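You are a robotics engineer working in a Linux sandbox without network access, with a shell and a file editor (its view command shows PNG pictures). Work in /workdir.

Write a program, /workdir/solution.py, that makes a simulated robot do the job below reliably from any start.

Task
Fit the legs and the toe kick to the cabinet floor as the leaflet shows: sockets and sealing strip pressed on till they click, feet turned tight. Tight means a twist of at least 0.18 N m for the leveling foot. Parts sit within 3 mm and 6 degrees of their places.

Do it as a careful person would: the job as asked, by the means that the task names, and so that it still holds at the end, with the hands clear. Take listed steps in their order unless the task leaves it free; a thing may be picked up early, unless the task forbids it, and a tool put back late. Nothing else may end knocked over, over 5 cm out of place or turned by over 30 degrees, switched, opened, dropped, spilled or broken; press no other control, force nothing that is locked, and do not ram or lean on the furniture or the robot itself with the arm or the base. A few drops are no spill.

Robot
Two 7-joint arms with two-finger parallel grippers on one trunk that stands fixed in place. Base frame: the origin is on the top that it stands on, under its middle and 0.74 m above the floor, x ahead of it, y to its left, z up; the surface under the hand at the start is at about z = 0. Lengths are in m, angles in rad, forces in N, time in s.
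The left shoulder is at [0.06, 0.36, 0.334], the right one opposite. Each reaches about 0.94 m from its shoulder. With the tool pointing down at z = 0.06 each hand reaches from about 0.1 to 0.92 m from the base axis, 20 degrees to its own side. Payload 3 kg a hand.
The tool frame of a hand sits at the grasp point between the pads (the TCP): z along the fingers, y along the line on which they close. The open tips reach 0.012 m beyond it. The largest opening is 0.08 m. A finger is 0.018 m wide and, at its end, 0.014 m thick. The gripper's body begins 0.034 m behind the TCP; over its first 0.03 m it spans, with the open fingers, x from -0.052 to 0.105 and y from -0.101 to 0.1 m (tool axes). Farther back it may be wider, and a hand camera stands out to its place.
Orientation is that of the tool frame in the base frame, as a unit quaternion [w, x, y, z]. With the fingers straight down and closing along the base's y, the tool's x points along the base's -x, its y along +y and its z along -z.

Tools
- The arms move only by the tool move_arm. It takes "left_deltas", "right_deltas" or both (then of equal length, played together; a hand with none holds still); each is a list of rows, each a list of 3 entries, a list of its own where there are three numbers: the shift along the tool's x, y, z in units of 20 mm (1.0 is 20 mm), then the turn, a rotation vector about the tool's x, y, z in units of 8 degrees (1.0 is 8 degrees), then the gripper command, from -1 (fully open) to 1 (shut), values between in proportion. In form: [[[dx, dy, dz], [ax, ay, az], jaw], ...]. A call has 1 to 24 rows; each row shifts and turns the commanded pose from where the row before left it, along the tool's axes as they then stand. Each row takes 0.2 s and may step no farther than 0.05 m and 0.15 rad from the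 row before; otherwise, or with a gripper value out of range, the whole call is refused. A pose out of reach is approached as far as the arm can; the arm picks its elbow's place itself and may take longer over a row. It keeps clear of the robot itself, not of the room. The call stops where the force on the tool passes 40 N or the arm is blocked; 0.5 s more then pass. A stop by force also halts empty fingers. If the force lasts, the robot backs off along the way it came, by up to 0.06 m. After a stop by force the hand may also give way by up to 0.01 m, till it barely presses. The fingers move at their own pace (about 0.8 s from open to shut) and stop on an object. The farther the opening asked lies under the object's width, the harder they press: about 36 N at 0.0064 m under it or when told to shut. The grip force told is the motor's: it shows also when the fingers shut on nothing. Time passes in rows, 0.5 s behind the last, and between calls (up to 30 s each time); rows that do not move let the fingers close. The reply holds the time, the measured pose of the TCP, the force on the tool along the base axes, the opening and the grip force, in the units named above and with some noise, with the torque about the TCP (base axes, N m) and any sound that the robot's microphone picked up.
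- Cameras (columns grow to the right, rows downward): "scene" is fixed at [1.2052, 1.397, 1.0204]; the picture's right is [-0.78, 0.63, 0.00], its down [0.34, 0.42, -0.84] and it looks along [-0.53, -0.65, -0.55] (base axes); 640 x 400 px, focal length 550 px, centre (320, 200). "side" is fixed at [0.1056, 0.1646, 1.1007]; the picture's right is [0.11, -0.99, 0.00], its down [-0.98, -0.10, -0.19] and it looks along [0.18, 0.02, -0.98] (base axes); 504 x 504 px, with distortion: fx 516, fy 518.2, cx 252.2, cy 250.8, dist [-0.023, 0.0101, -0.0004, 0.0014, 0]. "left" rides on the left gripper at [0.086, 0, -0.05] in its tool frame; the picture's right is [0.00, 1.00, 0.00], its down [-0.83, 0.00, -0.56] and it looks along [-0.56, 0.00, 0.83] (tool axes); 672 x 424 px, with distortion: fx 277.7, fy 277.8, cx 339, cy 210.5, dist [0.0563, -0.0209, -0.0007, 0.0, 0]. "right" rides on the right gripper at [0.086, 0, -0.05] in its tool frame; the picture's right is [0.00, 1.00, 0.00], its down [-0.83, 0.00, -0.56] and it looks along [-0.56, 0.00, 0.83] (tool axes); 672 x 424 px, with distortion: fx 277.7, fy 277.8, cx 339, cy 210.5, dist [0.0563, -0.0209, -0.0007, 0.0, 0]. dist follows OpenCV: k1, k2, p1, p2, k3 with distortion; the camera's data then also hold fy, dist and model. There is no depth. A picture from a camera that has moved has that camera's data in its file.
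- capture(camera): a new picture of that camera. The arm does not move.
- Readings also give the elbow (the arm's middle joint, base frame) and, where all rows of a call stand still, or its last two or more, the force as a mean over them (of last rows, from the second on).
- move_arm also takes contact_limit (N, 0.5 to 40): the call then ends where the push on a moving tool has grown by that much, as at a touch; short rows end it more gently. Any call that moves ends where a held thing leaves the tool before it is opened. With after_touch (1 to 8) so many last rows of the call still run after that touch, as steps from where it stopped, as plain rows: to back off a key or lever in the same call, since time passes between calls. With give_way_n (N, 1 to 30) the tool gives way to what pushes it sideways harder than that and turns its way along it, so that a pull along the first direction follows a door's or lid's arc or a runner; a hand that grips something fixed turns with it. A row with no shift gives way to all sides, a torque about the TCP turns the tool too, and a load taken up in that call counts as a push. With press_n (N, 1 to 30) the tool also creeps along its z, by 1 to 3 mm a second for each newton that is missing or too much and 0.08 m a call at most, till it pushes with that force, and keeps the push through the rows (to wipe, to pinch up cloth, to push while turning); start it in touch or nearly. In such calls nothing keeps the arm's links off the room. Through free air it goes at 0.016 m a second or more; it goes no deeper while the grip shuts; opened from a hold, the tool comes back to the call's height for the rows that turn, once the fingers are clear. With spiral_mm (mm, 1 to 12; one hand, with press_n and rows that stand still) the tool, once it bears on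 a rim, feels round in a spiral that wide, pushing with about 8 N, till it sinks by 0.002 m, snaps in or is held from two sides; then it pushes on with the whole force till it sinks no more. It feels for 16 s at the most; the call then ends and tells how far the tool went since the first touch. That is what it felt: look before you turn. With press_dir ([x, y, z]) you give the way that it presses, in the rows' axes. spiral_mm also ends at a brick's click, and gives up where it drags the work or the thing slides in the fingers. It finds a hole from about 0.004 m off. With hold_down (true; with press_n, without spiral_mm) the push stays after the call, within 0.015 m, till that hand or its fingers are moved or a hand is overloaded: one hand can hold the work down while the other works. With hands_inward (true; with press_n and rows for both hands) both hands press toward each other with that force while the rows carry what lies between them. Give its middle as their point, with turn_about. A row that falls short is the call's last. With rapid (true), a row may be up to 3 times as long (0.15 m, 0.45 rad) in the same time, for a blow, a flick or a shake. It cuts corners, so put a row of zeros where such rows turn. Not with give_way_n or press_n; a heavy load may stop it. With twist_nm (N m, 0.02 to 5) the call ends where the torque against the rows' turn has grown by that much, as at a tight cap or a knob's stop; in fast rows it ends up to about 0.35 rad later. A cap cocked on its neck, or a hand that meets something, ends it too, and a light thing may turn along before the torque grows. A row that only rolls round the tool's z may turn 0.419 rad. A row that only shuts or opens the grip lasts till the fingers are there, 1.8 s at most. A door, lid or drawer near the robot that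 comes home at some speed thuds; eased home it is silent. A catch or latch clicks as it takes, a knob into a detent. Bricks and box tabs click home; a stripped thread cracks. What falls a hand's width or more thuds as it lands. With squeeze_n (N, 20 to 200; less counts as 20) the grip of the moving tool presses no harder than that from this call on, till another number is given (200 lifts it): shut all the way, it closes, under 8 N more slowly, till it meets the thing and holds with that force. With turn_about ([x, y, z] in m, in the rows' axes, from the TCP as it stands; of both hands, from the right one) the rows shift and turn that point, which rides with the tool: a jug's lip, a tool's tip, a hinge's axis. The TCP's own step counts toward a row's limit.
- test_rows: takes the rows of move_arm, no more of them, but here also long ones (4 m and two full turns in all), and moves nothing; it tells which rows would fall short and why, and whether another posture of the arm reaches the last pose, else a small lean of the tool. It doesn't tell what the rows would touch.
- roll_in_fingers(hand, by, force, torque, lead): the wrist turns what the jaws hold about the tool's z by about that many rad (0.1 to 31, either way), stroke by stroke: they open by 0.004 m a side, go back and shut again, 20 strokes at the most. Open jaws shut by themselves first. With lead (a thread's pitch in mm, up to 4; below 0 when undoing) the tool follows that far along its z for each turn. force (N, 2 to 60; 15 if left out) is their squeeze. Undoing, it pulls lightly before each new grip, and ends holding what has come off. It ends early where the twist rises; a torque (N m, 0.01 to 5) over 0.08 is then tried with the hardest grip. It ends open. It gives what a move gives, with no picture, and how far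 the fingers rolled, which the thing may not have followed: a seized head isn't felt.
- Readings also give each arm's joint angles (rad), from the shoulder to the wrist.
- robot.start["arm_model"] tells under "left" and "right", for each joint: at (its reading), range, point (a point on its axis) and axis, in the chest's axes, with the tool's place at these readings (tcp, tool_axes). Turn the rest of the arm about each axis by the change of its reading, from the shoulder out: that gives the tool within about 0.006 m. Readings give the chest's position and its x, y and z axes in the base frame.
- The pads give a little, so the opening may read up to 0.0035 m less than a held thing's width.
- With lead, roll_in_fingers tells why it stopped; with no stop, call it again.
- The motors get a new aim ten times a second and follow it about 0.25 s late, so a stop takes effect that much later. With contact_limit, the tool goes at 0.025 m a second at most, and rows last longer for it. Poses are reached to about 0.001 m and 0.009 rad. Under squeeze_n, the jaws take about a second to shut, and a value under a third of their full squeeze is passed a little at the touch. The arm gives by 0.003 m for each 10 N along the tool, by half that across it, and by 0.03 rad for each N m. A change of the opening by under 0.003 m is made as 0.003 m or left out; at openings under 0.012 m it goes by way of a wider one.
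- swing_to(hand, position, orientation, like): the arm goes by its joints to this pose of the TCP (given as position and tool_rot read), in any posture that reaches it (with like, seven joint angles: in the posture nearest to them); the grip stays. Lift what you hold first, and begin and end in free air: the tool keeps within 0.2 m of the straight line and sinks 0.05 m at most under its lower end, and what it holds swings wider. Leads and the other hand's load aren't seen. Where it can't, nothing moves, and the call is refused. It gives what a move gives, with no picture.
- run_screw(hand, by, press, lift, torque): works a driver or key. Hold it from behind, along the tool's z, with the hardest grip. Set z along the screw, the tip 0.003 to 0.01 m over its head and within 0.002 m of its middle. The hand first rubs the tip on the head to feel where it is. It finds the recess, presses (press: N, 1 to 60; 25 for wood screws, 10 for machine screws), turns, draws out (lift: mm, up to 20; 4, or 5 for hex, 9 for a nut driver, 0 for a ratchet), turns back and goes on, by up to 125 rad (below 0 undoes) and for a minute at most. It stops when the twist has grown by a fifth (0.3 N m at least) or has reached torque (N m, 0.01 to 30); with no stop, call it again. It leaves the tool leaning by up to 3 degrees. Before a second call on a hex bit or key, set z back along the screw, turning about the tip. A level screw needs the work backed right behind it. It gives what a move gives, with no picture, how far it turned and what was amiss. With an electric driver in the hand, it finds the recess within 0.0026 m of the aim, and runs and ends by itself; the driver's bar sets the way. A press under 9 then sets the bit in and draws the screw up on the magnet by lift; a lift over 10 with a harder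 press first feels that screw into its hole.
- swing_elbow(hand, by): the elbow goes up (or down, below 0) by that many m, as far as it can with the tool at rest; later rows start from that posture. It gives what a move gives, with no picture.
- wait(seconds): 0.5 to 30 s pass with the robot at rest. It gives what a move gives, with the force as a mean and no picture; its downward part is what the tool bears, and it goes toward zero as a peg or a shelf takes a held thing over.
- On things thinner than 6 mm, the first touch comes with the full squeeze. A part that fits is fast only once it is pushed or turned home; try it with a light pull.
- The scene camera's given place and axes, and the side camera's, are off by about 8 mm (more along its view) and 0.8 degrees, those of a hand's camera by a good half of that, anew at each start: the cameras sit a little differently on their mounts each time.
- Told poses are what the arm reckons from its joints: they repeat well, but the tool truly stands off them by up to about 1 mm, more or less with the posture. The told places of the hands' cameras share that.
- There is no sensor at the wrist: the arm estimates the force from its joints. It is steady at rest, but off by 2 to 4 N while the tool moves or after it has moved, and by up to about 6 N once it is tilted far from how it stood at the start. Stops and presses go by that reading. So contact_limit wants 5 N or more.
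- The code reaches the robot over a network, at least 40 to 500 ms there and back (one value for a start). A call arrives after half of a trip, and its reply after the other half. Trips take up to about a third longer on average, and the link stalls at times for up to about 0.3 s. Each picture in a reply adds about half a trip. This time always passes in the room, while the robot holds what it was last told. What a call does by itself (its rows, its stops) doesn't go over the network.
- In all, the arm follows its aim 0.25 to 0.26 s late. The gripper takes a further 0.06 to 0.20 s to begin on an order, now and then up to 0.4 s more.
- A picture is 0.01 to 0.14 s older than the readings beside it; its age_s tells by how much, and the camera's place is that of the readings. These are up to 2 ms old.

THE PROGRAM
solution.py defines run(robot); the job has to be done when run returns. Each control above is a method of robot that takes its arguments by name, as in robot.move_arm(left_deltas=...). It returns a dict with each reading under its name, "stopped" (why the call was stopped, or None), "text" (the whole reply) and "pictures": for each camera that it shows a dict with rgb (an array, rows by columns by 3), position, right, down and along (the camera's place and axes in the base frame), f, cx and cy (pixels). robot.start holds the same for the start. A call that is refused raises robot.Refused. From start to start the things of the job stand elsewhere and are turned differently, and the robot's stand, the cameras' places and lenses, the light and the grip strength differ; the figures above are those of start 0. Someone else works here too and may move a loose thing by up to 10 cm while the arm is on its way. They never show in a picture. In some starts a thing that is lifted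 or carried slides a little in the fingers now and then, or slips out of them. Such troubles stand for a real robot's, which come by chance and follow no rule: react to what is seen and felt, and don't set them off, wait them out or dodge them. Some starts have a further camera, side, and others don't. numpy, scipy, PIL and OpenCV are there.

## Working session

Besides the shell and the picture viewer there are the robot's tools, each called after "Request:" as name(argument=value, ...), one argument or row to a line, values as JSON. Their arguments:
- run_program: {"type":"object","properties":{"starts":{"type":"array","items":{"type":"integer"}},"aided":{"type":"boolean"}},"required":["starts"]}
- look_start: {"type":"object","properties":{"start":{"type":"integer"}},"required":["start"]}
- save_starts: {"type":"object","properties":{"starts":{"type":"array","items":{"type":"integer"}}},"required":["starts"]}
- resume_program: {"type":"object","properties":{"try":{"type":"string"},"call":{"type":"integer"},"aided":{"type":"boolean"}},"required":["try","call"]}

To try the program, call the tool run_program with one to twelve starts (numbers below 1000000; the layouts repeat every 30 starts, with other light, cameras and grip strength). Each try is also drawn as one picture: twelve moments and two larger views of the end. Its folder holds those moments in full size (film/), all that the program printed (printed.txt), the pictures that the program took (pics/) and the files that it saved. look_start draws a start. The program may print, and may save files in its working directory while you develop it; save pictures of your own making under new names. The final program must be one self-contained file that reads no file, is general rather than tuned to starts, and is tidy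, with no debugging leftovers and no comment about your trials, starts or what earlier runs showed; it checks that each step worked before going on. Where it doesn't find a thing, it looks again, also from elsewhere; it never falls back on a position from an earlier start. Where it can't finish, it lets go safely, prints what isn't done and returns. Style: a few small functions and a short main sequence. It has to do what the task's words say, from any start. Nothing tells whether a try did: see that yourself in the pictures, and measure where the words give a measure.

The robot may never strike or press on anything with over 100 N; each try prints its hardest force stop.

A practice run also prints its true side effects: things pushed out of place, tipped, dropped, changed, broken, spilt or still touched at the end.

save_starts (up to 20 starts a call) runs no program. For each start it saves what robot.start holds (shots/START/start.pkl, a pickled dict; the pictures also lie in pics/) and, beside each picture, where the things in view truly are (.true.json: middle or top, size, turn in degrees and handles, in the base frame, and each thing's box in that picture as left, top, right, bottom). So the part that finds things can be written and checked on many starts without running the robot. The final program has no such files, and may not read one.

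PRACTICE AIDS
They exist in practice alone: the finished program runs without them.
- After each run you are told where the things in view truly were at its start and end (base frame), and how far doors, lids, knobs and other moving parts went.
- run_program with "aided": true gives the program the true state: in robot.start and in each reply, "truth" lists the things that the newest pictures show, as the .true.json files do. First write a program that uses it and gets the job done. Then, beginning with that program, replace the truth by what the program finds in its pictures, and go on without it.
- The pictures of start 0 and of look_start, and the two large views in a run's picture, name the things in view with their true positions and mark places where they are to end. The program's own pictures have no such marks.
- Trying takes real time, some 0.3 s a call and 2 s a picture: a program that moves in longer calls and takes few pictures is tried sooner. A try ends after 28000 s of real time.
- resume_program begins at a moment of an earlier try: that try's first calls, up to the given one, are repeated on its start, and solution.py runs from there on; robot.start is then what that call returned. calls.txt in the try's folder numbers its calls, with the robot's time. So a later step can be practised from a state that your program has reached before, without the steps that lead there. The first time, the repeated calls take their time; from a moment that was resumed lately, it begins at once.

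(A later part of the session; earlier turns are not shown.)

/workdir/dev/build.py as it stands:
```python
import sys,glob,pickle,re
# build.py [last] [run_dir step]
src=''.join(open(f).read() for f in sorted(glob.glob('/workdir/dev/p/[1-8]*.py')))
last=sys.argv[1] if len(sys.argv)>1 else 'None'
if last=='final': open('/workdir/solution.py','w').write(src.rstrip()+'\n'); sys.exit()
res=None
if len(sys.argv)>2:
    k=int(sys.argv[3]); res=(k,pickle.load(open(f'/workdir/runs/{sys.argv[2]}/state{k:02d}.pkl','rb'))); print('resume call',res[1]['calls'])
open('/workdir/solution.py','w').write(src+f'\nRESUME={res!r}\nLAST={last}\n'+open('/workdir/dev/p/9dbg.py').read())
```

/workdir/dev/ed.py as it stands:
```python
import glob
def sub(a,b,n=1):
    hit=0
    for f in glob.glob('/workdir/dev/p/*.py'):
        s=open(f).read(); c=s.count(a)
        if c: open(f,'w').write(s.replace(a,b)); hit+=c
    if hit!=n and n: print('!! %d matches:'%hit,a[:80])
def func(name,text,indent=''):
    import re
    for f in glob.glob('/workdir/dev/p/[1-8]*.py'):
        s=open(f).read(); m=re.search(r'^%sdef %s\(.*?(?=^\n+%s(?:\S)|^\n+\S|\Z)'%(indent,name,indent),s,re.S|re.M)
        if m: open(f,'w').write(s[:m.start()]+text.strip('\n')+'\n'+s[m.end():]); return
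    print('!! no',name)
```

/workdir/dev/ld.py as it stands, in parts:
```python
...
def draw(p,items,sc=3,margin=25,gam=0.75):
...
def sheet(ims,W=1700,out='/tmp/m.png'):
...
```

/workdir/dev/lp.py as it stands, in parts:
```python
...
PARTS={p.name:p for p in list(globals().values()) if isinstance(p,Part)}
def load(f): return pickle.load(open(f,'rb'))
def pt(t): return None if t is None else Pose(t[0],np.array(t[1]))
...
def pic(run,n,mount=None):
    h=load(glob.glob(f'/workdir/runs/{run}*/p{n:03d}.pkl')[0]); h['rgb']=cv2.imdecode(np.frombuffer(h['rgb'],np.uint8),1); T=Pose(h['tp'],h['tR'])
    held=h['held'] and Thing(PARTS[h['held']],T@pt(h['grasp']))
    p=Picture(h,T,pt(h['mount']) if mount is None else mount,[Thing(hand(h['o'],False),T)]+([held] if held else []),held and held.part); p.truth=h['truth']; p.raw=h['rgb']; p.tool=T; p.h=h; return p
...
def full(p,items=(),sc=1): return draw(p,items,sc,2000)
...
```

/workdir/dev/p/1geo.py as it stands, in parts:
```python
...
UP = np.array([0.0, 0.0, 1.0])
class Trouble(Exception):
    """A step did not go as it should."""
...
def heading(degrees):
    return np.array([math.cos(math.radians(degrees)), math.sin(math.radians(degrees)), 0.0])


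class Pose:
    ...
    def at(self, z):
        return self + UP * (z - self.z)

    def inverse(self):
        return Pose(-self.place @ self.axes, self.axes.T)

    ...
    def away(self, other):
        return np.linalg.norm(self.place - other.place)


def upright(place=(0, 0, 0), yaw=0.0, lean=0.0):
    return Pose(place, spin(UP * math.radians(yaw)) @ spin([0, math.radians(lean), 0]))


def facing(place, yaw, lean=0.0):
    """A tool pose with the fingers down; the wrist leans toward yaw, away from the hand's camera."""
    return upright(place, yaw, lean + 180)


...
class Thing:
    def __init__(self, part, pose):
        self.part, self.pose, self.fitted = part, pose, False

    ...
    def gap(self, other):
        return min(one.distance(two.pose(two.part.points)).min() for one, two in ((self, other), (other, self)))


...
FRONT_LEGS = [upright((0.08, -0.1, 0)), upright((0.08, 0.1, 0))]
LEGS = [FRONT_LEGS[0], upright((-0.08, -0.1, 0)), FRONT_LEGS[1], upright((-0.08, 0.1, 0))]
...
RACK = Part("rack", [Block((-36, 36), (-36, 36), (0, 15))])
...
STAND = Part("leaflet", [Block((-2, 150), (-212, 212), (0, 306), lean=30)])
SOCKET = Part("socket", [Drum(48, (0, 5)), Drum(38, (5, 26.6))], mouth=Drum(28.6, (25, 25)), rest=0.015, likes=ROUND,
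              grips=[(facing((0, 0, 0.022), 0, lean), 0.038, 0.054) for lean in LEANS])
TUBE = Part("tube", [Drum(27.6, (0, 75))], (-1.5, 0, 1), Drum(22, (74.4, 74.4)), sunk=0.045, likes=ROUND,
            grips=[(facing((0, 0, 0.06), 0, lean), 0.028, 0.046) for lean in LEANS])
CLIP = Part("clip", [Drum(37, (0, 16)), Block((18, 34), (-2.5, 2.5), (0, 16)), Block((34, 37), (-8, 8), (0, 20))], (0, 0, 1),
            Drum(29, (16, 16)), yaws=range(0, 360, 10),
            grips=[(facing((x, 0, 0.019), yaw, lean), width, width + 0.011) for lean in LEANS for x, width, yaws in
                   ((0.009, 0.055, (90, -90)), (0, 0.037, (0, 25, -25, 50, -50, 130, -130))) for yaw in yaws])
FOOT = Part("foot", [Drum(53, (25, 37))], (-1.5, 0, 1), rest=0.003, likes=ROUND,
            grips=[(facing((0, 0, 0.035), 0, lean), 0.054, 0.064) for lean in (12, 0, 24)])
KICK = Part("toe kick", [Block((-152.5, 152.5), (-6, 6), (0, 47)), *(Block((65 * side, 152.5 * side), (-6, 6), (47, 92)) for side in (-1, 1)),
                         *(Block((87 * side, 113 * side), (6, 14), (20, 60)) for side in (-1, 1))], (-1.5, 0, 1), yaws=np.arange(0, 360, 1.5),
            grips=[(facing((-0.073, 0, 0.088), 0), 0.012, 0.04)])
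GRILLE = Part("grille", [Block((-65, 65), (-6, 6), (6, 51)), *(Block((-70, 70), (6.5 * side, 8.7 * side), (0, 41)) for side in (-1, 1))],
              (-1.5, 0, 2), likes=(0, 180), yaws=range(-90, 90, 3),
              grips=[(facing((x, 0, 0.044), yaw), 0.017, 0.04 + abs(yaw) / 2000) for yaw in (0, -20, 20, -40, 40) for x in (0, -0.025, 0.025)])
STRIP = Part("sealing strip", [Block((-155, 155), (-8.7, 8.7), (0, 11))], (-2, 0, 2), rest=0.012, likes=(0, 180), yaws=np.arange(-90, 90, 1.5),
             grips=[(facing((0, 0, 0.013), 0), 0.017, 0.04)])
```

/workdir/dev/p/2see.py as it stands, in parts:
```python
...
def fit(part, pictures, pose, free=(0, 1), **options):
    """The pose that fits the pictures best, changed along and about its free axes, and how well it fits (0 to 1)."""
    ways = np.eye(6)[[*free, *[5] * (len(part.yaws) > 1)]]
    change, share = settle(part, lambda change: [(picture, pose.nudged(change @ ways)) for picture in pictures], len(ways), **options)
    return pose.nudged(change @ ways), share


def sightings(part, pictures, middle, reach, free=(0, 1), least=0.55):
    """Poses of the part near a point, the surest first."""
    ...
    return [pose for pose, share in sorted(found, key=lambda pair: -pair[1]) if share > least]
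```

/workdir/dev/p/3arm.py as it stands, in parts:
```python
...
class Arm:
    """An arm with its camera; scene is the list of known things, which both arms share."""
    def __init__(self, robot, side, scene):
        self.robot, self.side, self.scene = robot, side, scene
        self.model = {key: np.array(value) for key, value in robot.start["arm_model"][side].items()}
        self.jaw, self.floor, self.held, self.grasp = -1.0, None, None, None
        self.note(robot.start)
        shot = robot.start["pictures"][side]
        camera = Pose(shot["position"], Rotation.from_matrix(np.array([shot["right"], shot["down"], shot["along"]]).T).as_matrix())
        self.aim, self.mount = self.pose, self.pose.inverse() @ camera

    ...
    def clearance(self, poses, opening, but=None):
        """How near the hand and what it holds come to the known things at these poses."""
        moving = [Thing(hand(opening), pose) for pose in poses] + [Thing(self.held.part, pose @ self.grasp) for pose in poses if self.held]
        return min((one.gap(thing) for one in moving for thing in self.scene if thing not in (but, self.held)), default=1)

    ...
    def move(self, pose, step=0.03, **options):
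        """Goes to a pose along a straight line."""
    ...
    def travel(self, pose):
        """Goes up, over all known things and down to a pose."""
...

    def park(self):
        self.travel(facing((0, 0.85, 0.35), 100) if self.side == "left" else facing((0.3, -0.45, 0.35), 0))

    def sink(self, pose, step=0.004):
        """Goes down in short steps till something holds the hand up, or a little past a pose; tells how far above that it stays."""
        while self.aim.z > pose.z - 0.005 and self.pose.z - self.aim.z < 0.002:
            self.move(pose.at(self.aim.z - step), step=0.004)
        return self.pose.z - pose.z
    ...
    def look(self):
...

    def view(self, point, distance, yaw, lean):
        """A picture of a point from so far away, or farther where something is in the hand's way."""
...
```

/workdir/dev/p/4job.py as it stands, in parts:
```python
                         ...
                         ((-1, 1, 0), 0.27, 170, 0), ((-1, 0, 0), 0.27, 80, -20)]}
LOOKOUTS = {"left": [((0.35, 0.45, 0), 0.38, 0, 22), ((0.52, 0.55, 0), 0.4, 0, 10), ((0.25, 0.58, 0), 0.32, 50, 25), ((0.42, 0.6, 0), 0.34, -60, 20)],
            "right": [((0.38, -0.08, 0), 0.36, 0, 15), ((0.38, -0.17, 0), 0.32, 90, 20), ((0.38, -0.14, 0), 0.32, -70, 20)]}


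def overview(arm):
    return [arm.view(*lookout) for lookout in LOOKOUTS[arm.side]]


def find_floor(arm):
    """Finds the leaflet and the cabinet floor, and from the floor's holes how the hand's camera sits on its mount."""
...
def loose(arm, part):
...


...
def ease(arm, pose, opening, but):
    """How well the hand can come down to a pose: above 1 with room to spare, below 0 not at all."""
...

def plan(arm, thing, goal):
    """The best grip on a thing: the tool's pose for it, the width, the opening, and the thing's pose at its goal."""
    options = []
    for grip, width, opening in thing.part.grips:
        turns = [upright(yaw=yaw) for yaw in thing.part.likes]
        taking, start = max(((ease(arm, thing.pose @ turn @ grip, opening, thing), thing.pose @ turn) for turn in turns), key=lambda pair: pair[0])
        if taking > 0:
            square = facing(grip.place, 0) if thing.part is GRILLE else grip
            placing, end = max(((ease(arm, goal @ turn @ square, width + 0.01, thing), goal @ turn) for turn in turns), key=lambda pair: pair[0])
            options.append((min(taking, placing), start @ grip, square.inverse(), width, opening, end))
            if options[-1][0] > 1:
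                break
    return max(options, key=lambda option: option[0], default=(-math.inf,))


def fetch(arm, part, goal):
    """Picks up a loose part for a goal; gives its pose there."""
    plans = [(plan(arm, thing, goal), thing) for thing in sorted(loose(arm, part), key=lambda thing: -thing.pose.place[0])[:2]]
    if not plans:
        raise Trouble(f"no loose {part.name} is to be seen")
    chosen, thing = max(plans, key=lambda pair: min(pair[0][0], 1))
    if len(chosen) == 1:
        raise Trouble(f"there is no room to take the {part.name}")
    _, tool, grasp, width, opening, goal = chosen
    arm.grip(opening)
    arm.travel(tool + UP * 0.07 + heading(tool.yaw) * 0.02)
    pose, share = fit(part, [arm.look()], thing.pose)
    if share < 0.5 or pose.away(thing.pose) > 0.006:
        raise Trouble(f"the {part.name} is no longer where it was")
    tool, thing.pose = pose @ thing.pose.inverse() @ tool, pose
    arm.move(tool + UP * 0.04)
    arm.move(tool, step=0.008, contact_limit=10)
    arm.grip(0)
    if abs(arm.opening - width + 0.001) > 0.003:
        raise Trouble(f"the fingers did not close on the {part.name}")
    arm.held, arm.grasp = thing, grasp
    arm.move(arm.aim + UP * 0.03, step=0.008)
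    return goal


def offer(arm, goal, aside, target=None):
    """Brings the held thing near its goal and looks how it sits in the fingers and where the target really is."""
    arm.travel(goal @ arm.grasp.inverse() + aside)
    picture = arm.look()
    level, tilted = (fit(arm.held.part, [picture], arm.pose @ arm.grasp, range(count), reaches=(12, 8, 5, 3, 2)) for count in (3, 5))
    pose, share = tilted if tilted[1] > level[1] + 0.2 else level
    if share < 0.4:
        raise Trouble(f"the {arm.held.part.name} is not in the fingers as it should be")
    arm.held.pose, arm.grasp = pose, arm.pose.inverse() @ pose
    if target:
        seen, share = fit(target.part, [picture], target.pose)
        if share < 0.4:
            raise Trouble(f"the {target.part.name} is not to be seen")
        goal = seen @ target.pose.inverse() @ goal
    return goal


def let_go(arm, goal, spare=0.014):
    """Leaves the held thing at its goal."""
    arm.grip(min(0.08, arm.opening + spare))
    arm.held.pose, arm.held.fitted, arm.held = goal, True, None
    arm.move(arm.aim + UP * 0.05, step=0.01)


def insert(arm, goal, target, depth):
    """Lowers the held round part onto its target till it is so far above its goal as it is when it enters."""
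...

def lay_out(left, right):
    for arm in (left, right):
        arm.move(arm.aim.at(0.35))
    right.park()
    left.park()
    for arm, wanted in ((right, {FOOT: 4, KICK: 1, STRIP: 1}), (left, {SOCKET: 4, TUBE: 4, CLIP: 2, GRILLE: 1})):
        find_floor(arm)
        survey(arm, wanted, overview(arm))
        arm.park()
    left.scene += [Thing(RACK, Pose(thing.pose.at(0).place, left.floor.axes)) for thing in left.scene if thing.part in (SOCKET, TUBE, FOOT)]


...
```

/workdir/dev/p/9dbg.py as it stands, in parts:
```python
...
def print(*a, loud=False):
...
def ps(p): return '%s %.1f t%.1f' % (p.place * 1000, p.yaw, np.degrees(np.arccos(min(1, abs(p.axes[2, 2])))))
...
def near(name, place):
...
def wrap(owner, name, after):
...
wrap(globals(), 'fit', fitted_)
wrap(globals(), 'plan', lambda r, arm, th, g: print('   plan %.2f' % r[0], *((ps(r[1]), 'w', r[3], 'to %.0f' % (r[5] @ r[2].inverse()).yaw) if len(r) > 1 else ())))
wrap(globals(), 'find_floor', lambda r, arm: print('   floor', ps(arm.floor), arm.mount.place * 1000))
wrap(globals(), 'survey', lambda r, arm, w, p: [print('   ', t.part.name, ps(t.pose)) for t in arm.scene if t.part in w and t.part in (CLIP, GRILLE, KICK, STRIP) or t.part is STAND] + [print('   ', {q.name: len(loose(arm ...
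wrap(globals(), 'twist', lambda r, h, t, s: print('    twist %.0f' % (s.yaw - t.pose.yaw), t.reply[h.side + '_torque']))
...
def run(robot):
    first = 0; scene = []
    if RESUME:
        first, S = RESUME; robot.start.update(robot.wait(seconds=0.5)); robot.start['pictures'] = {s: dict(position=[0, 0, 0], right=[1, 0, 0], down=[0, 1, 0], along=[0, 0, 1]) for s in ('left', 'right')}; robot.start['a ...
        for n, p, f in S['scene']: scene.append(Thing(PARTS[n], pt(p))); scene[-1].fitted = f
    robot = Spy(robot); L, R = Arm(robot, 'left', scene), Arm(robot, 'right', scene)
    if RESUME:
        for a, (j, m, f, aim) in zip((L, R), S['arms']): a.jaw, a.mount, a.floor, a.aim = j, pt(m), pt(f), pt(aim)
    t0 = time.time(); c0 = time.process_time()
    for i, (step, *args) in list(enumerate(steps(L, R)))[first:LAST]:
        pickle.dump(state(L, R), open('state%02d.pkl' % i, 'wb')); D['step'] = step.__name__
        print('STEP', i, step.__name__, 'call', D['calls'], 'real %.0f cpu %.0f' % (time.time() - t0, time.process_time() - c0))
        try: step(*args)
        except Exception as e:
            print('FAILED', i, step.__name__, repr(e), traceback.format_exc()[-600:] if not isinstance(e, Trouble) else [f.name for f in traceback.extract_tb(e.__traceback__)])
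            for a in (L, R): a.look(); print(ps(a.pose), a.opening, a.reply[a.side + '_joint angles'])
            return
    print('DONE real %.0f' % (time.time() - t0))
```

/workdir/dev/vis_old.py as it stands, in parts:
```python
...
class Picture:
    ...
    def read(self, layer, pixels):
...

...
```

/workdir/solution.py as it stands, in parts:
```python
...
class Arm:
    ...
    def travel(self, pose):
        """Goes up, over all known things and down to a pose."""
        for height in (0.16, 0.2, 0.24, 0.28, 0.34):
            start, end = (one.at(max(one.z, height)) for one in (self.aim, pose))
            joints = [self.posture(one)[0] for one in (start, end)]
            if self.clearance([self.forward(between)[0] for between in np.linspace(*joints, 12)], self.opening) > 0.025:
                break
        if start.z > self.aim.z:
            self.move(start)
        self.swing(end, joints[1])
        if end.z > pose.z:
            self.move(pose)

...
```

```bash
cd /workdir/dev; nproc; free -g | head -2; cat > /tmp/e.py <<'EOF'
import sys; sys.path.insert(0,'/workdir/dev')
from ed import *
import re
s=open('/workdir/dev/p/4job.py').read()
s=s[:s.index('def lay_out')].rstrip()+'\n'
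s=re.sub(r'LOOKOUTS = .*?\n\n\ndef overview.*?\n\n\n','''LOOKOUTS = {"left": [((0.35, 0.45, 0), 0.38, 0, 22), ((0.52, 0.55, 0), 0.4, 0, 10), ((0.25, 0.58, 0), 0.32, 50, 25), ((0.42, 0.6, 0), 0.34, -60, 20)],
            "right": [((0.38, -0.08, 0), 0.36, 0, 15), ((0.38, -0.17, 0), 0.32, 90, 20), ((0.38, -0.14, 0), 0.32, -70, 20)]}
STOCK = {"left": {SOCKET: 4, TUBE: 4, CLIP: 2, GRILLE: 1}, "right": {FOOT: 4, KICK: 1, STRIP: 1}}


''',s,flags=re.S)
open('/workdir/dev/p/4job.py','w').write(s)
func("survey",'''
def missing(arm):
    return [part for part, number in STOCK[arm.side].items() if sum(thing.part is part for thing in arm.scene) < number]


def survey(arm):
    """Looks over the arm's side of the table and enters the loose parts in the scene; looks from elsewhere while some are missing."""
    for turn in (0, 30, -30):
        pictures = [arm.view(point, distance, yaw + turn, lean) for point, distance, yaw, lean in LOOKOUTS[arm.side]]
        arm.scene[:] = [thing for thing in arm.scene if thing.fitted or thing.part not in STOCK[arm.side]]
        for part in STOCK[arm.side]:
            for pose in sightings(part, pictures, (0.4, 0.5 if arm.side == "left" else -0.1, part.rest), 0.3):
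                if part in missing(arm) and all(Thing(part, pose).gap(thing) > -0.003 for thing in arm.scene if thing.part.grips):
                    arm.scene.append(Thing(part, pose))
        if not missing(arm):
            return
''')
sub("def fetch(arm, part, goal):","""def size_up(arm):
    find_floor(arm)
    survey(arm)
    arm.scene += [Thing(RACK, Pose(thing.pose.at(0).place, arm.floor.axes)) for part in (SOCKET, TUBE, FOOT) if part in STOCK[arm.side]
                  for thing in loose(arm, part)]


def fetch(arm, part, goal):""")
func("fetch",'''
def pick_up(arm, thing, tool, width, opening):
    arm.grip(opening)
    arm.travel(tool + UP * 0.07 + heading(tool.yaw) * 0.02)
    pose, share = fit(thing.part, [arm.look()], thing.pose)
    if share < 0.5 or pose.away(thing.pose) > 0.006:
        raise Trouble(f"the {thing.part.name} is no longer where it was")
    tool, thing.pose = pose @ thing.pose.inverse() @ tool, pose
    arm.move(tool + UP * 0.05)
    arm.move(tool, step=0.008, contact_limit=10)
    arm.grip(0)
    if abs(arm.opening - width + 0.001) > 0.003:
        arm.grip(opening)
        raise Trouble(f"the fingers did not close on the {thing.part.name}")


def fetch(arm, part, goal):
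    """Takes a loose part, unless the hand holds it already; gives the pose in which it is to reach its goal."""
    if not arm.held:
        if missing(arm):
            survey(arm)
        plans = [option for thing in sorted(loose(arm, part), key=lambda thing: -thing.pose.place[0])[:2] for option in plan(arm, thing, goal)]
        if not plans:
            raise Trouble(f"no {part.name} lies where it can be taken")
        _, thing, grip, arm.grasp, arm.goal = max(plans, key=lambda option: min(option[0], 1))
        arm.scene.remove(thing)
        pick_up(arm, thing, *grip)
        arm.held = thing
        arm.move(arm.aim + UP * 0.03, step=0.008)
    return arm.goal
''')
func("plan",'''
def plan(arm, thing, goal):
    """Yields ways to take a thing to a goal: their ease, the thing, the grip, its pose in the tool's frame and at the goal."""
    turns = [upright(yaw=yaw) for yaw in thing.part.likes]
    for grip, width, opening in thing.part.grips:
        taking, start = max(((ease(arm, thing.pose @ turn @ grip, opening, thing), thing.pose @ turn) for turn in turns), key=lambda pair: pair[0])
        if taking > 0:
            square = facing(grip.place, 0) if thing.part is GRILLE else grip
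            placing, end = max(((ease(arm, goal @ turn @ square, width + 0.01, thing), goal @ turn) for turn in turns), key=lambda pair: pair[0])
            yield min(taking, placing), thing, (start @ grip, width, opening), square.inverse(), end
            if min(taking, placing) > 1:
                return
''')
sub("""        if missing(arm):
            survey(arm)
""","""        if missing(arm):
            survey(arm)
""")
sub("    arm.held.pose, arm.grasp = pose, arm.pose.inverse() @ pose\n","    arm.grasp = arm.pose.inverse() @ pose\n")
sub("    arm.held.pose, arm.held.fitted, arm.held = goal, True, None\n","    arm.scene.append(Thing(arm.held.part, goal, fitted=True))\n    arm.held = None\n")
sub("""    def __init__(self, part, pose):
        self.part, self.pose, self.fitted = part, pose, False""","""    def __init__(self, part, pose, fitted=False):
        self.part, self.pose, self.fitted = part, pose, fitted""")
sub("if thing not in (but, self.held)), default=1)","if thing is not but), default=1)")
sub("self.jaw, self.floor, self.held, self.grasp = -1.0, None, None, None","self.jaw, self.floor, self.held, self.grasp, self.goal = -1.0, None, None, None, None")
func("park",'''
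    def park(self):
        spot = facing((0, 0.85, 0.35), 100) if self.side == "left" else facing((0.3, -0.45, 0.35), 0)
        if self.aim.away(spot) > 0.01:
            self.move(self.aim.at(max(self.aim.z, 0.35 * (self.floor is None))))
            self.travel(spot)
''','    ')
open('/workdir/dev/p/5run.py','w').write('''

# ---- The job ----

def attempt(arms, step, arm, *details):
    """Does a step with the other arm out of the way; after trouble, frees the hand and tries again."""
    for tries_left in reversed(range(5)):
        try:
            for other in arms:
                if other is not arm:
                    other.park()
            return step(arm, *details)
        except Trouble as trouble:
            if not tries_left:
                raise
            print(f"{trouble}; trying again")
            if arm.opening < 0.005:
                arm.held = None
            arm.move(arm.aim + UP * 0.05, step=0.01)


def steps(left, right):
    return [(size_up, right), (size_up, left),
            *((fit_socket, left, leg) for leg in LEGS),
            *((fit_tube, left, leg) for leg in LEGS),
            *((fit_clip, left, leg) for leg in FRONT_LEGS),
            *(step for leg in LEGS for step in ((set_foot, right, leg), (run_down, right, leg), (tighten, right, left, leg))),
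            *((square_clip, left, leg) for leg in FRONT_LEGS),
            (fit_kick, right), (fit_grille, left), (fit_strip, right), (Arm.park, right)]
''')
sub("try: step(*args)","try: attempt((L, R), step, *args)")
sub("wrap(globals(), 'plan', lambda r, arm, th, g: print('   plan %.2f' % r[0], *((ps(r[1]), 'w', r[3], 'to %.0f' % (r[5] @ r[2].inverse()).yaw) if len(r) > 1 else ())))",
"""_pick = pick_up
def pick_up(arm, th, tool, w, o):
    g = arm.goal @ arm.grasp.inverse(); print('   pick', ps(tool), 'w', w, 'ease %.2f' % ease(arm, tool, o, None), 'to %.0f ease %.2f' % (g.yaw, ease(arm, g, w + 0.01, None))); _pick(arm, th, tool, w, o)""")
sub("wrap(globals(), 'survey', lambda r, arm, w, p: [print('   ', t.part.name, ps(t.pose)) for t in arm.scene if t.part in w and t.part in (CLIP, GRILLE, KICK, STRIP) or t.part is STAND] + [print('   ', {q.name: len(loose(arm, q)) for q in w})])",
"wrap(globals(), 'survey', lambda r, arm: [print('   ', t.part.name, ps(t.pose), near(t.part.name, t.pose.place)) for t in arm.scene if t.part in STOCK[arm.side] and t.part in (CLIP, GRILLE, KICK, STRIP) and not t.fitted] + [print('   ', {q.name: len(loose(arm, q)) for q in STOCK[arm.side]})])")
EOF
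python3 /tmp/e.py; sed -n '/^def pick_up/,/^def offer/p' p/4job.py | head -5
```

```text
2
               total        used        free      shared  buff/cache   available
Mem:               3           0           3           0           0           3
def pick_up(arm, thing, tool, width, opening):
    arm.grip(opening)
    arm.travel(tool + UP * 0.07 + heading(tool.yaw) * 0.02)
    pose, share = fit(thing.part, [arm.look()], thing.pose)
    if share < 0.5 or pose.away(thing.pose) > 0.006:
```

```bash
cd /workdir/dev; cat > /tmp/e.py <<'EOF'
import sys; sys.path.insert(0,'/workdir/dev')
from ed import *
sub("            self.move(self.aim.at(max(self.aim.z, 0.35 * (self.floor is None))))\n","")
sub("for height in (0.16, 0.2, 0.24, 0.28, 0.34):","for height in (0.16, 0.2, 0.24, 0.28, 0.35) if self.scene else (0.35,):")
EOF
python3 /tmp/e.py; python3 - <<'EOF'
import pickle
f='/workdir/runs/054_start3/state09.pkl'; S=pickle.load(open(f,'rb')); pickle.dump(S,open('/workdir/runs/054_start3/state10.pkl','wb'))
EOF
python3 build.py None 054_start3 10; python3 -m pyflakes /workdir/solution.py
```

```text
resume call 251
python3.13: No module named pyflakes
```

Request:
resume_program(
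  try="054_start3",
  call=251,
  aided=true,
)

```text
start 3: the program ran to its end; ended at 1412 s after 606 calls; force stops 0; side effects: plinth strip is still touched; picture: runs/055_start3/film.png
truly, at the start (base frame, m): leg tube middle [0.26, 0.54, 0.038], turned 0.0 degrees; leg tube middle [0.325, 0.54, 0.038], turned 0.0 degrees; leg tube middle [0.39, 0.54, 0.038], turned 0.0 degrees; leg tube middle [0.455, 0.54, 0.038], turned 0.0 degrees; toe kick clip middle [0.169, 0.543, 0.012], turned -76.0 degrees; toe kick clip middle [0.361, 0.602, 0.012], turned -90.0 degrees; toe kick middle [0.38, -0.146, 0.046], turned -180.0 degrees; vent grille middle [0.564, 0.597, 0.025], turned 6.0 degrees; leg socket middle [0.26, 0.46, 0.023], turned 0.0 degrees; leveling foot middle [0.255, -0.06, 0.022], turned 0.0 degrees; leg socket middle [0.325, 0.46, 0.023], turned 0.0 degrees; leveling foot middle [0.332, -0.06, 0.022], turned 0.0 degrees; leg socket middle [0.39, 0.46, 0.023], turned 0.0 degrees; leveling foot middle [0.409, -0.06, 0.022], turned 0.0 degrees; leg socket middle [0.455, 0.46, 0.023], turned 0.0 degrees; leveling foot middle [0.486, -0.06, 0.022], turned 0.0 degrees
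truly, at the end (base frame, m): leg tube middle [0.263, 0.295, 0.061], turned 55.0 degrees; leg tube middle [0.423, 0.295, 0.06], turned 64.0 degrees; leg tube middle [0.263, 0.095, 0.061], turned 53.0 degrees; leg tube middle [0.423, 0.095, 0.061], turned 2.0 degrees; toe kick clip middle [0.432, 0.295, 0.057], turned -90.0 degrees; toe kick clip middle [0.432, 0.095, 0.057], turned -90.0 degrees; toe kick middle [0.47, 0.196, 0.064], turned 90.0 degrees; vent grille middle [0.466, 0.196, 0.084], turned -90.0 degrees; leg socket middle [0.263, 0.295, 0.026], turned -72.0 degrees; leg socket middle [0.423, 0.295, 0.026], turned 43.0 degrees; leveling foot middle [0.423, 0.295, 0.1], turned -161.0 degrees; leg socket middle [0.263, 0.095, 0.026], turned -39.0 degrees; leveling foot middle [0.263, 0.095, 0.1], turned 76.0 degrees; leg socket middle [0.423, 0.095, 0.026], turned 37.0 degrees; leveling foot middle [0.422, 0.095, 0.1], turned 23.0 degrees; sealing strip middle [0.466, 0.341, 0.119], turned 89.0 degrees
the fingers did not close on the clip; trying again
the clip did not go down; trying again
the toe kick did not go down; trying again
the sealing strip did not click; trying again
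the toe kick is not to be seen; trying again
the sealing strip did not click; trying again
the right arm stopped: out of reach; trying again
FAILED 28 fit_strip Trouble('the right arm stopped: out of reach') ['run', 'attempt', 'fit_strip', 'hook', 'move', 'play', 'ended']
```

```bash
cd /workdir; cut -c1-200 runs/055_start3/log.txt | grep -v -e 'foot 0\.' -e 'grip [25]' | sed 's/<genexpr>/hand/'
```

```text
STEP 10 fit_clip call 252 real 0 cpu 0
   pick [359.9 600.9  19. ] 89.5 t0.0 w 0.055 ease 1.02 to 90 ease 1.01
   p38 pick_up clip 0.93 d [ 0.7 -0.4  0. ] [0.  0.  0.4] -> [351.6 600.5   0. ] -0.1 t0.0 TRUE [0.361, 0.602, 0.012] y-90.0 t0 z[0.0, 0.023]
    grip 0.0 25.7
the fingers did not close on the clip; trying again
    clip [442.5 615.8   0. ] 1.7 t0.0 TRUE [0.453, 0.617, 0.012] y-88.0 t0 z[0.0, 0.023]
    clip [159.2 540.1   0. ] 13.8 t0.0 TRUE [0.169, 0.543, 0.012] y-76.0 t0 z[0.0, 0.023]
    grille [563.2 595.8   0. ] 5.9 t0.0 TRUE [0.564, 0.597, 0.025] y6.0 t0 z[0.0, 0.051]
    {'socket': 0, 'tube': 0, 'clip': 2, 'grille': 1}
   pick [451.5 616.1  19. ] 91.7 t0.0 w 0.055 ease 1.01 to 90 ease 1.01
   p43 pick_up clip 0.88 d [ 0.6 -0.7  0. ] [0.  0.  0.2] -> [443.2 615.1   0. ] 1.9 t0.0 TRUE [0.453, 0.617, 0.012] y-88.0 t0 z[0.0, 0.023]
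   p44 hand clip 0.67 d [-1.3  1.  -1.2] [ 0.   0.  -1.1] -> [420.3 130.1 132.3] -1.4 t0.4 TRUE [0.432, 0.13, 0.145] y-90.0 t1 z[0.133, 0.156]
   p44 hand clip 0.69 d [-1.2  0.4 -0.9] [-0.7 -0.1 -0.8] -> [420.4 129.4 132.7] -1.1 t1.0 TRUE [0.432, 0.13, 0.145] y-90.0 t1 z[0.133, 0.156]
   p44 offer tube 0.85 d [ 0.3 -0.7  0. ] [0. 0. 0.] -> [422.2  93.8  23. ] 142.4 t0.0 TRUE [0.424, 0.095, 0.061] y-67.0 t0 z[0.023, 0.098]
    sink 45.7 off [ 0.5  0.6 45.7] f [-2.6  1.3  7. ]
the clip did not go down; trying again
   p45 hand clip 0.75 d [ 0.1 -0.2  0.3] [0.  0.  0.2] -> [420.9 128.9 133.7] 0.1 t0.2 TRUE [0.432, 0.129, 0.145] y-89.0 t0 z[0.134, 0.157]
   p45 hand clip 0.76 d [ 0.2 -0.8  0.6] [-0.7 -0.3  0.2] -> [421.  128.3 134. ] 0.1 t0.7 TRUE [0.432, 0.129, 0.145] y-89.0 t0 z[0.134, 0.157]
   p45 offer tube 0.87 d [ 0.6 -0.3  0. ] [0. 0. 0.] -> [422.5  94.2  23. ] 142.4 t0.0 TRUE [0.423, 0.095, 0.061] y-67.0 t0 z[0.023, 0.098]
    sink -5.2 off [ 0.1  0.5 -5.2] f [-0.5 -0.1  1. ]
STEP 11 fit_clip call 309 real 109 cpu 31
   pick [159.2 540.1  19. ] 63.8 t30.0 w 0.037 ease 0.68 to 50 ease 1.01
   p46 pick_up clip 0.89 d [ 0.5 -0.2  0. ] [ 0.   0.  -0.3] -> [159.6 539.9   0. ] 13.5 t0.0 TRUE [0.169, 0.543, 0.012] y-76.0 t0 z[0.0, 0.023]
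    grip 35.5 32.4
   p47 hand clip 0.54 d [ 0.   0.9 -0.5] [-0.  -0.  -0.2] -> [445.  322.3 132.5] -0.3 t0.0 TRUE [0.456, 0.323, 0.145] y-89.0 t0 z[0.133, 0.156]
   p47 hand clip 0.54 d [-0.   0.8 -0.6] [-0.9  0.2 -0.4] -> [445.  322.2 132.4] -0.5 t0.9 TRUE [0.456, 0.323, 0.145] y-89.0 t0 z[0.133, 0.156]
   p47 offer tube 0.62 d [ 0.  -0.6  0. ] [0. 0. 0.] -> [422.3 294.   23. ] -7.6 t0.0 TRUE [0.423, 0.295, 0.061] y-45.0 t0 z[0.023, 0.098]
    sink -2.7 off [ 0.6  0.5 -2.7] f [-1.4 -0.7  4.3]
STEP 12 set_foot call 340 real 139 cpu 33
   pick [487.3 -61.   38. ] 45.0 t12.0 w 0.054 ease 1.03 to -0 ease 1.03
   p49 offer tube 0.85 d [0.7 0.1 0. ] [0. 0. 0.] -> [424.1  94.9  23. ] -0.3 t0.0 TRUE [0.423, 0.095, 0.061] y-67.0 t0 z[0.023, 0.098]
    sink -0.3 off [ 0.4  0.2 -0.3] f [-1.   0.2  7.9]
STEP 13 run_down call 361 real 169 cpu 42
STEP 14 tighten call 395 real 213 cpu 42
    twist 15 [-0.12, 0.12, -0.53]
STEP 15 set_foot call 427 real 256 cpu 43
   pick [410.9 -60.4  38. ] 52.5 t12.0 w 0.054 ease 1.02 to 67 ease 1.03
   p51 offer tube 0.68 d [ 0.8 -0.6  0. ] [0. 0. 0.] -> [264.2  95.2  23. ] -0.3 t0.0 TRUE [0.264, 0.095, 0.061] y-8.0 t0 z[0.023, 0.098]
    sink -0.0 off [ 0.3  1.1 -0. ] f [-0.7  0.2 10.8]
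STEP 16 run_down call 446 real 288 cpu 52
STEP 17 tighten call 480 real 337 cpu 52
    twist 31 [0.37, 0.12, -0.51]
STEP 18 set_foot call 514 real 382 cpu 53
   pick [333.6 -60.1  38. ] 45.0 t12.0 w 0.054 ease 1.02 to 135 ease 1.03
   p53 offer tube 0.80 d [-0.2  0.1  0. ] [0. 0. 0.] -> [424.3 294.9  23. ] -0.3 t0.0 TRUE [0.423, 0.295, 0.061] y-45.0 t0 z[0.023, 0.098]
    sink 0.0 off [0.1 0.4 0. ] f [-1.5  1.7  9.6]
STEP 19 run_down call 533 real 416 cpu 61
STEP 20 tighten call 567 real 467 cpu 62
    twist 31 [-0.07, 0.08, -0.41]
STEP 21 set_foot call 593 real 501 cpu 62
   pick [257.  -59.7  38. ] 90.0 t12.0 w 0.054 ease 1.02 to -0 ease 1.03
   p55 offer tube 0.70 d [-0.  -0.3  0. ] [0. 0. 0.] -> [264.5 295.4  23. ] -0.3 t0.0 TRUE [0.263, 0.295, 0.061] y-60.0 t0 z[0.023, 0.098]
    sink -0.1 off [ 0.1  0.4 -0.1] f [0.  1.6 5.7]
STEP 22 run_down call 612 real 530 cpu 66
STEP 23 tighten call 656 real 593 cpu 67
    twist 15 [0.33, 0.07, -0.45]
STEP 24 square_clip call 688 real 635 cpu 67
    grip 15.2 33.1
    leaflet clearance 40.6
STEP 25 square_clip call 696 real 646 cpu 68
    grip 15.2 32.8
    leaflet clearance 22.1
STEP 26 fit_kick call 704 real 653 cpu 68
   pick [ 454.  -150.5   88. ] 179.6 t0.0 w 0.012 ease 1.02 to 90 ease -0.00
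   p56 pick_up toe kick 0.61 d [1.9 0.8 0. ] [0.  0.  0.1] -> [ 382.8 -149.2    0. ] 179.7 t0.0 TRUE [0.38, -0.146, 0.046] y-180.0 t0 z[0.0, 0.092]
    grip 11.8 33.5
   p57 hand toe kick 0.47 d [ 0.7  2.3 -1. ] [ 0.  -0.  -0.4] -> [466.  196.6 146.5] 89.6 t0.2 TRUE [0.469, 0.196, 0.192] y90.0 t1 z[0.144, 0.24]
   p57 hand toe kick 0.69 d [ 0.7  1.4 -3.1] [ 0.1  1.  -0.5] -> [465.9 195.7 144.4] 89.5 t1.0 TRUE [0.469, 0.196, 0.192] y90.0 t1 z[0.144, 0.24]
    sink 4.1 off [1.1 0.8 4.1] f [1.6 1.2 5.4]
the toe kick did not go down; trying again
   p58 hand toe kick 0.63 d [ 0.1 -0.1 -0.2] [ 0. -0. -0.] -> [465.2 194.8 147.7] 89.5 t0.1 TRUE [0.468, 0.194, 0.195] y90.0 t0 z[0.149, 0.241]
   p58 hand toe kick 0.68 d [ 0.3 -0.4 -0.3] [-0.2  0.3 -0.1] -> [465.4 194.5 147.5] 89.5 t0.3 TRUE [0.468, 0.194, 0.195] y90.0 t0 z[0.149, 0.241]
    sink 0.7 off [1.1 1.9 0.7] f [3.5 3.  5. ]
STEP 27 fit_grille call 752 real 748 cpu 71
   pick [563.2 595.8  44. ] 5.9 t0.0 w 0.017 ease 1.03 to -90 ease 1.02
   p59 pick_up grille 0.67 d [0.6 0.3 0. ] [ 0.  0. -0.] -> [563.8 596.    0. ] 5.9 t0.0 TRUE [0.564, 0.597, 0.025] y6.0 t0 z[0.0, 0.051]
    grip 16.3 33.1
   p60 hand grille 0.74 d [ 0.7  0.5 -1.3] [-0.   0.  -0.1] -> [432.7 195.1 142.7] -90.5 t0.3 TRUE [0.433, 0.196, 0.169] y-90.0 t0 z[0.143, 0.194]
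   p60 hand grille 0.74 d [ 0.3  0.5 -1.2] [-0.6 -0.  -0.1] -> [432.3 195.2 142.8] -90.5 t0.7 TRUE [0.433, 0.196, 0.169] y-90.0 t0 z[0.143, 0.194]
   p60 offer toe kick 0.72 d [-2.3  0.   0. ] [0. 0. 0.] -> [464.8 194.7  18. ] 89.7 t0.0 TRUE [0.47, 0.195, 0.064] y90.0 t0 z[0.018, 0.11]
    sink -0.5 off [ 0.5  0.1 -0.5] f [0.7 0.2 4.5]
STEP 28 fit_strip call 784 real 792 cpu 73
   pick [ 380.1 -215.3   25. ] -0.4 t0.0 w 0.017 ease 1.02 to 90 ease 1.02
   p61 pick_up sealing strip 1.00 d [0.5 0.5 0. ] [0.  0.  0.2] -> [ 380.6 -214.8   12. ] -0.3 t0.0 
    grip 16.6 32.9
   p62 hand sealing strip 0.80 d [ -0.7 -53.2  -1.4] [ 0.   0.  -0.2] -> [431.2 142.1 145.6] 89.2 t0.1 
   p62 hand sealing strip 0.83 d [ -0.2 -17.6  -1.4] [-0.1  0.3 -0.2] -> [431.8 177.8 145.6] 89.2 t0.5 
   p62 offer toe kick 0.58 d [-0.4  2.   0. ] [0.  0.  0.5] -> [466.6 196.6  18. ] 90.2 t0.0 TRUE [0.47, 0.196, 0.064] y90.0 t0 z[0.018, 0.11]
    press False off [-0.5  0.   2.4] f [0.4 1.6 0.4]
the sealing strip did not click; trying again
   p63 hand sealing strip 0.50 d [ -0.7 -88.9   3.2] [ 0.  -0.   0.4] -> [431.  105.9 150.3] 89.9 t0.1 
   p63 hand sealing strip 0.70 d [ 0.  59.2  1.6] [ 1.6  3.9 -0.7] -> [431.7 254.1 148.8] 88.7 t4.1 
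   p63 offer toe kick 0.36 d [-1.8  0.2  0. ] [ 0.   0.  -0.9] -> [465.2 194.8  18. ] 88.8 t0.0 TRUE [0.47, 0.196, 0.064] y90.0 t0 z[0.018, 0.11]
the toe kick is not to be seen; trying again
   p64 hand sealing strip 0.44 d [-1.5  2.3 -1.5] [-0. -0. -1.] -> [431.4 197.  145.3] 88.8 t0.2 
   p64 hand sealing strip 0.36 d [-5.4 23.3 17.3] [ 8.6 11.1 -3.7] -> [427.4 218.  164.1] 85.3 t13.9 
   p64 offer toe kick 0.87 d [-0.9  1.2  0. ] [ 0.   0.  -0.2] -> [466.1 195.8  18. ] 89.5 t0.0 TRUE [0.47, 0.196, 0.064] y90.0 t0 z[0.018, 0.11]
    press False off [-0.2  0.3  1.2] f [-0.4  3.1  0.9]
the sealing strip did not click; trying again
   p65 hand sealing strip 0.46 d [ 1.2 -4.4  0.3] [-0.   0.   0.6] -> [432.5 190.2 147.6] 90.1 t0.0 
   p65 hand sealing strip 0.52 d [-1.3 -2.6  6.1] [ 8.4  2.5 -0.1] -> [430.  192.1 153.4] 89.2 t8.8 
   p65 offer toe kick 0.73 d [-1.5  2.   0. ] [ 0.   0.  -0.4] -> [465.6 196.6  18. ] 89.3 t0.0 TRUE [0.47, 0.196, 0.064] y90.0 t0 z[0.018, 0.11]
    #845 move_arm ['right hand out of reach, approached as far as the arm can: row 2 (row 2: the arm is stretched; short by 0.005 m and 0.017 rad)']
the right arm stopped: out of reach; trying again
   p66 hand sealing strip 0.51 d [ 0.3 -1.  -0. ] [ 0.  -0.   0.1] -> [432.6 193.5 146.5] 89.8 t0.3 
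   p66 hand sealing strip 0.54 d [0.4 0.6 6.6] [-7.9  3.1 -0.2] -> [432.8 195.  153.1] 89.6 t8.5 
   p66 offer toe kick 0.77 d [-1.4  1.6  0. ] [ 0.   0.  -0.4] -> [465.6 196.2  18. ] 89.3 t0.0 TRUE [0.47, 0.196, 0.064] y90.0 t0 z[0.018, 0.11]
    #855 move_arm ['right hand out of reach, approached as far as the arm can: row 2 (row 2: the arm is stretched; short by 0.006 m and 0.017 rad)']
FAILED 28 fit_strip Trouble('the right arm stopped: out of reach') ['run', 'attempt', 'fit_strip', 'hook', 'move', 'play', 'ended']
[ -0.5 850.  350.6] 99.8 t0.3 0.0241 [-1.628, -0.173, -0.063, 2.217, -0.014, 1.101, 0.059]
[466.7 340.8 124.3] 89.6 t1.1 0.0166 [1.037, 1.347, 0.023, 0.421, -0.01, 1.36, -0.52]
```

```bash
cd /workdir; cat > /tmp/v.py <<'EOF'
exec(open('/workdir/dev/lp.py').read())
S=[]
K=upright((0.4657,0.195,0.018),89.7)
for n in (56,57,59,60,61,62):
    p=pic('055',n); it=[]
    if p.h['held']: part=PARTS[p.h['held']]; it=[(part,p.tool@pt(p.h['grasp']))]
    if n in (60,62): it.append((KICK,K))
    if n==56: it=[(KICK,upright((0.381,-0.15,0),179.6))]
    if n==59: it=[(GRILLE,upright((0.5638,0.596,0),5.9))]
    S.append(full(p,it,1.25))
sheet(S)
EOF
python3 /tmp/v.py
```

```text
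(no output)
```

View /tmp/m.png

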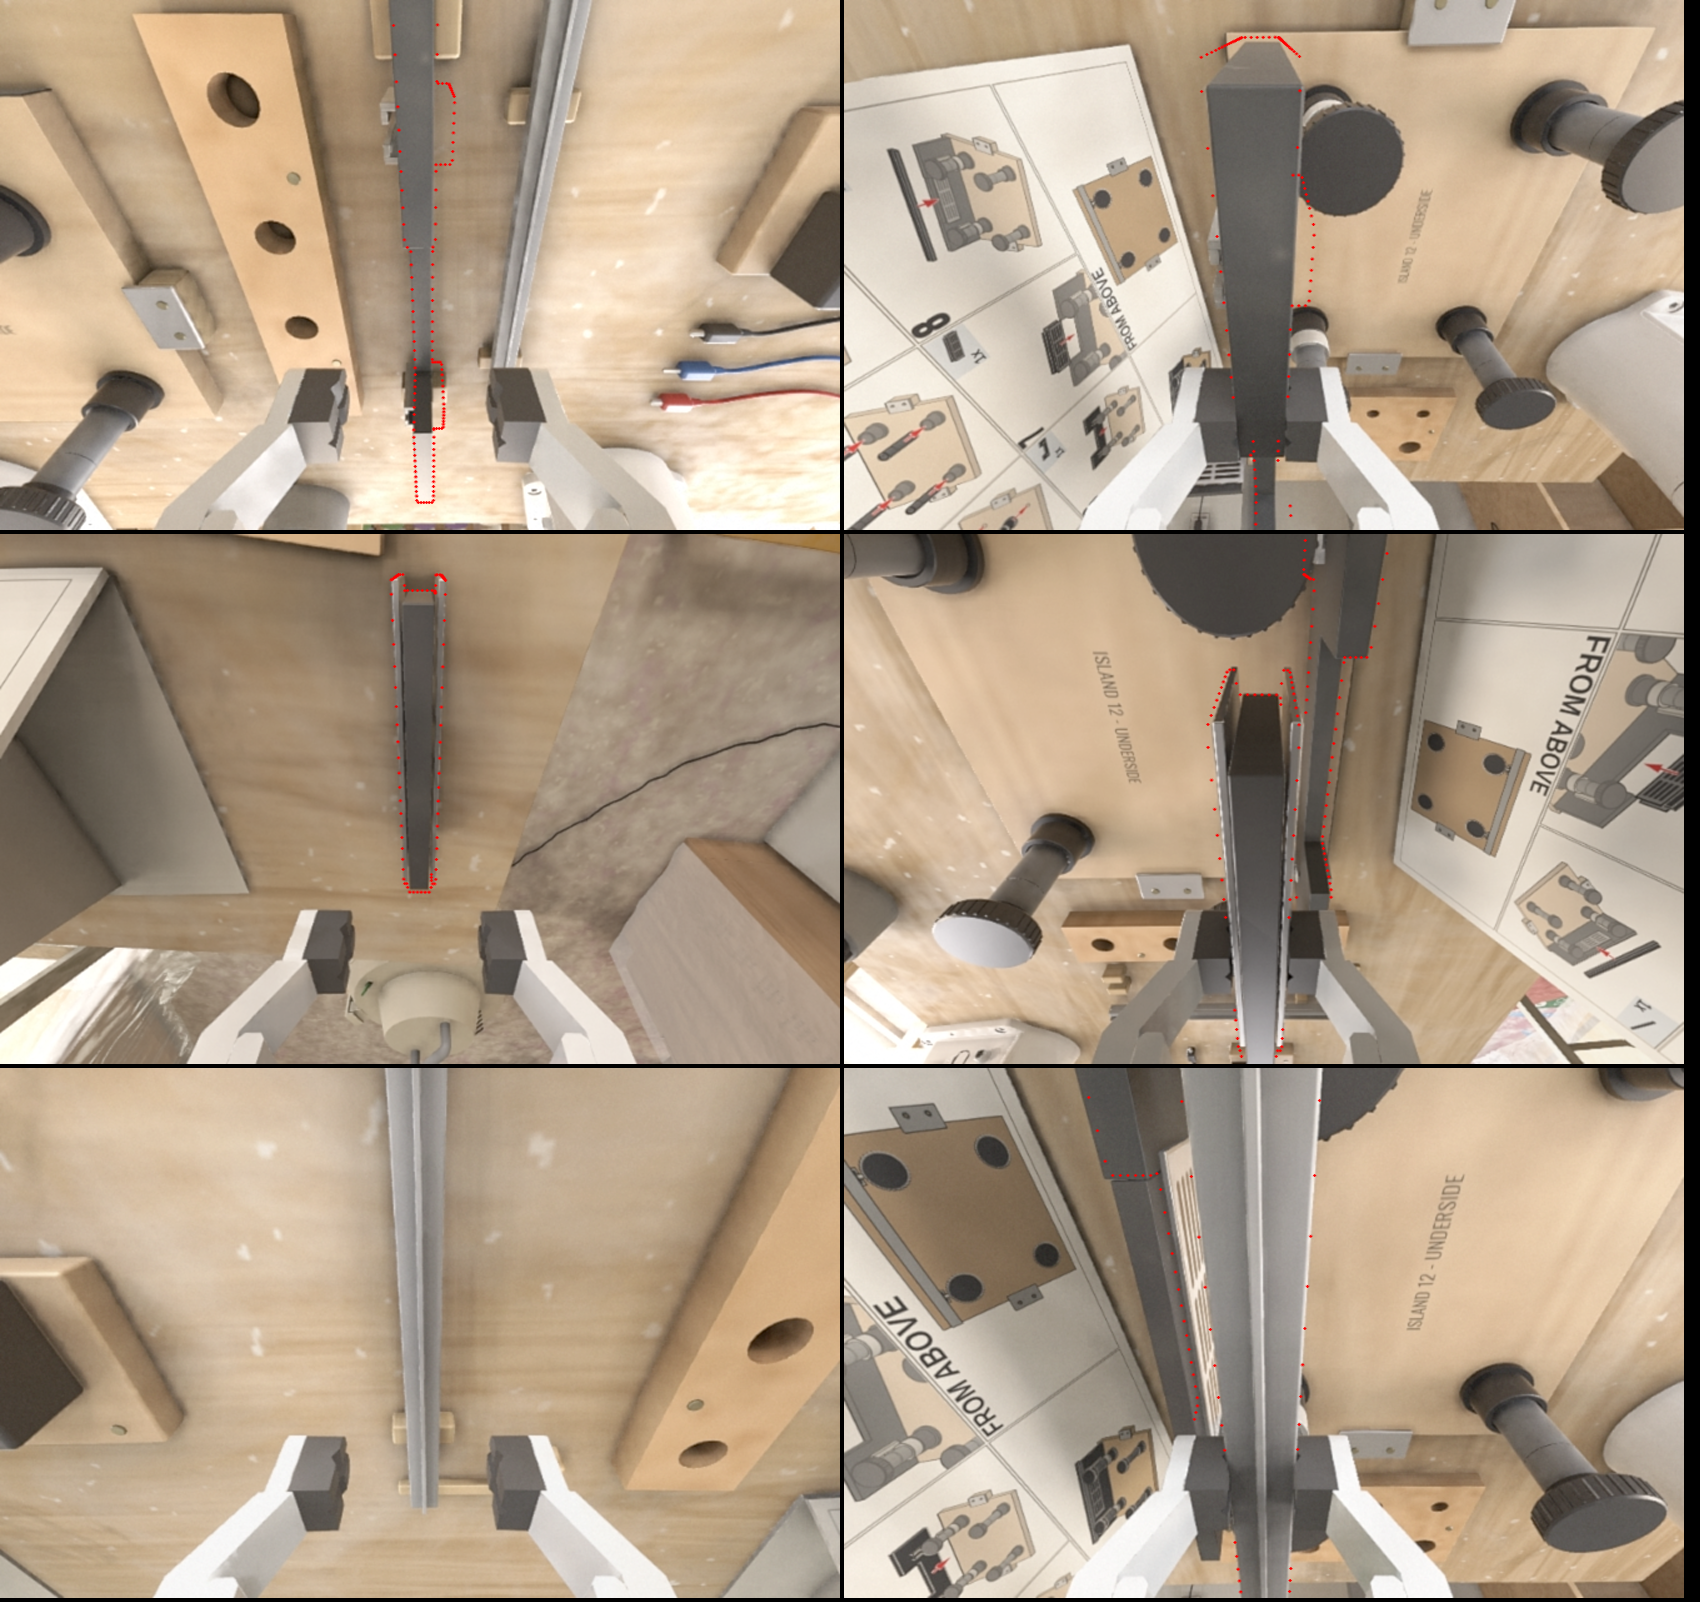

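```bash
cd /workdir; cat > /tmp/v.py <<'EOF'
exec(open('/workdir/dev/lp.py').read())
S=[]
P=[pic('054',n) for n in (8,9,10)]
for y in (0,180):
    K,s=fit(KICK,P,upright((0.38,-0.15,0),y)); print(y,ps(K),s,[round(fit(KICK,[p],K)[1],2) for p in P])
K=upright((0.381,-0.15,0),-0.4)
for p in P: S.append(draw(p,[(KICK,K)],3,20))
sheet(S)
EOF
python3 /tmp/v.py
```

```text
0 [ 381.   -150.06    0.  ] -0.4 t0.0 0.7163455852905889 [np.float64(0.74), np.float64(0.86), np.float64(0.71)]
180 [ 380.98 -150.      0.  ] 179.6 t0.0 0.7478658856848683 [np.float64(0.87), np.float64(0.78), np.float64(0.76)]
```

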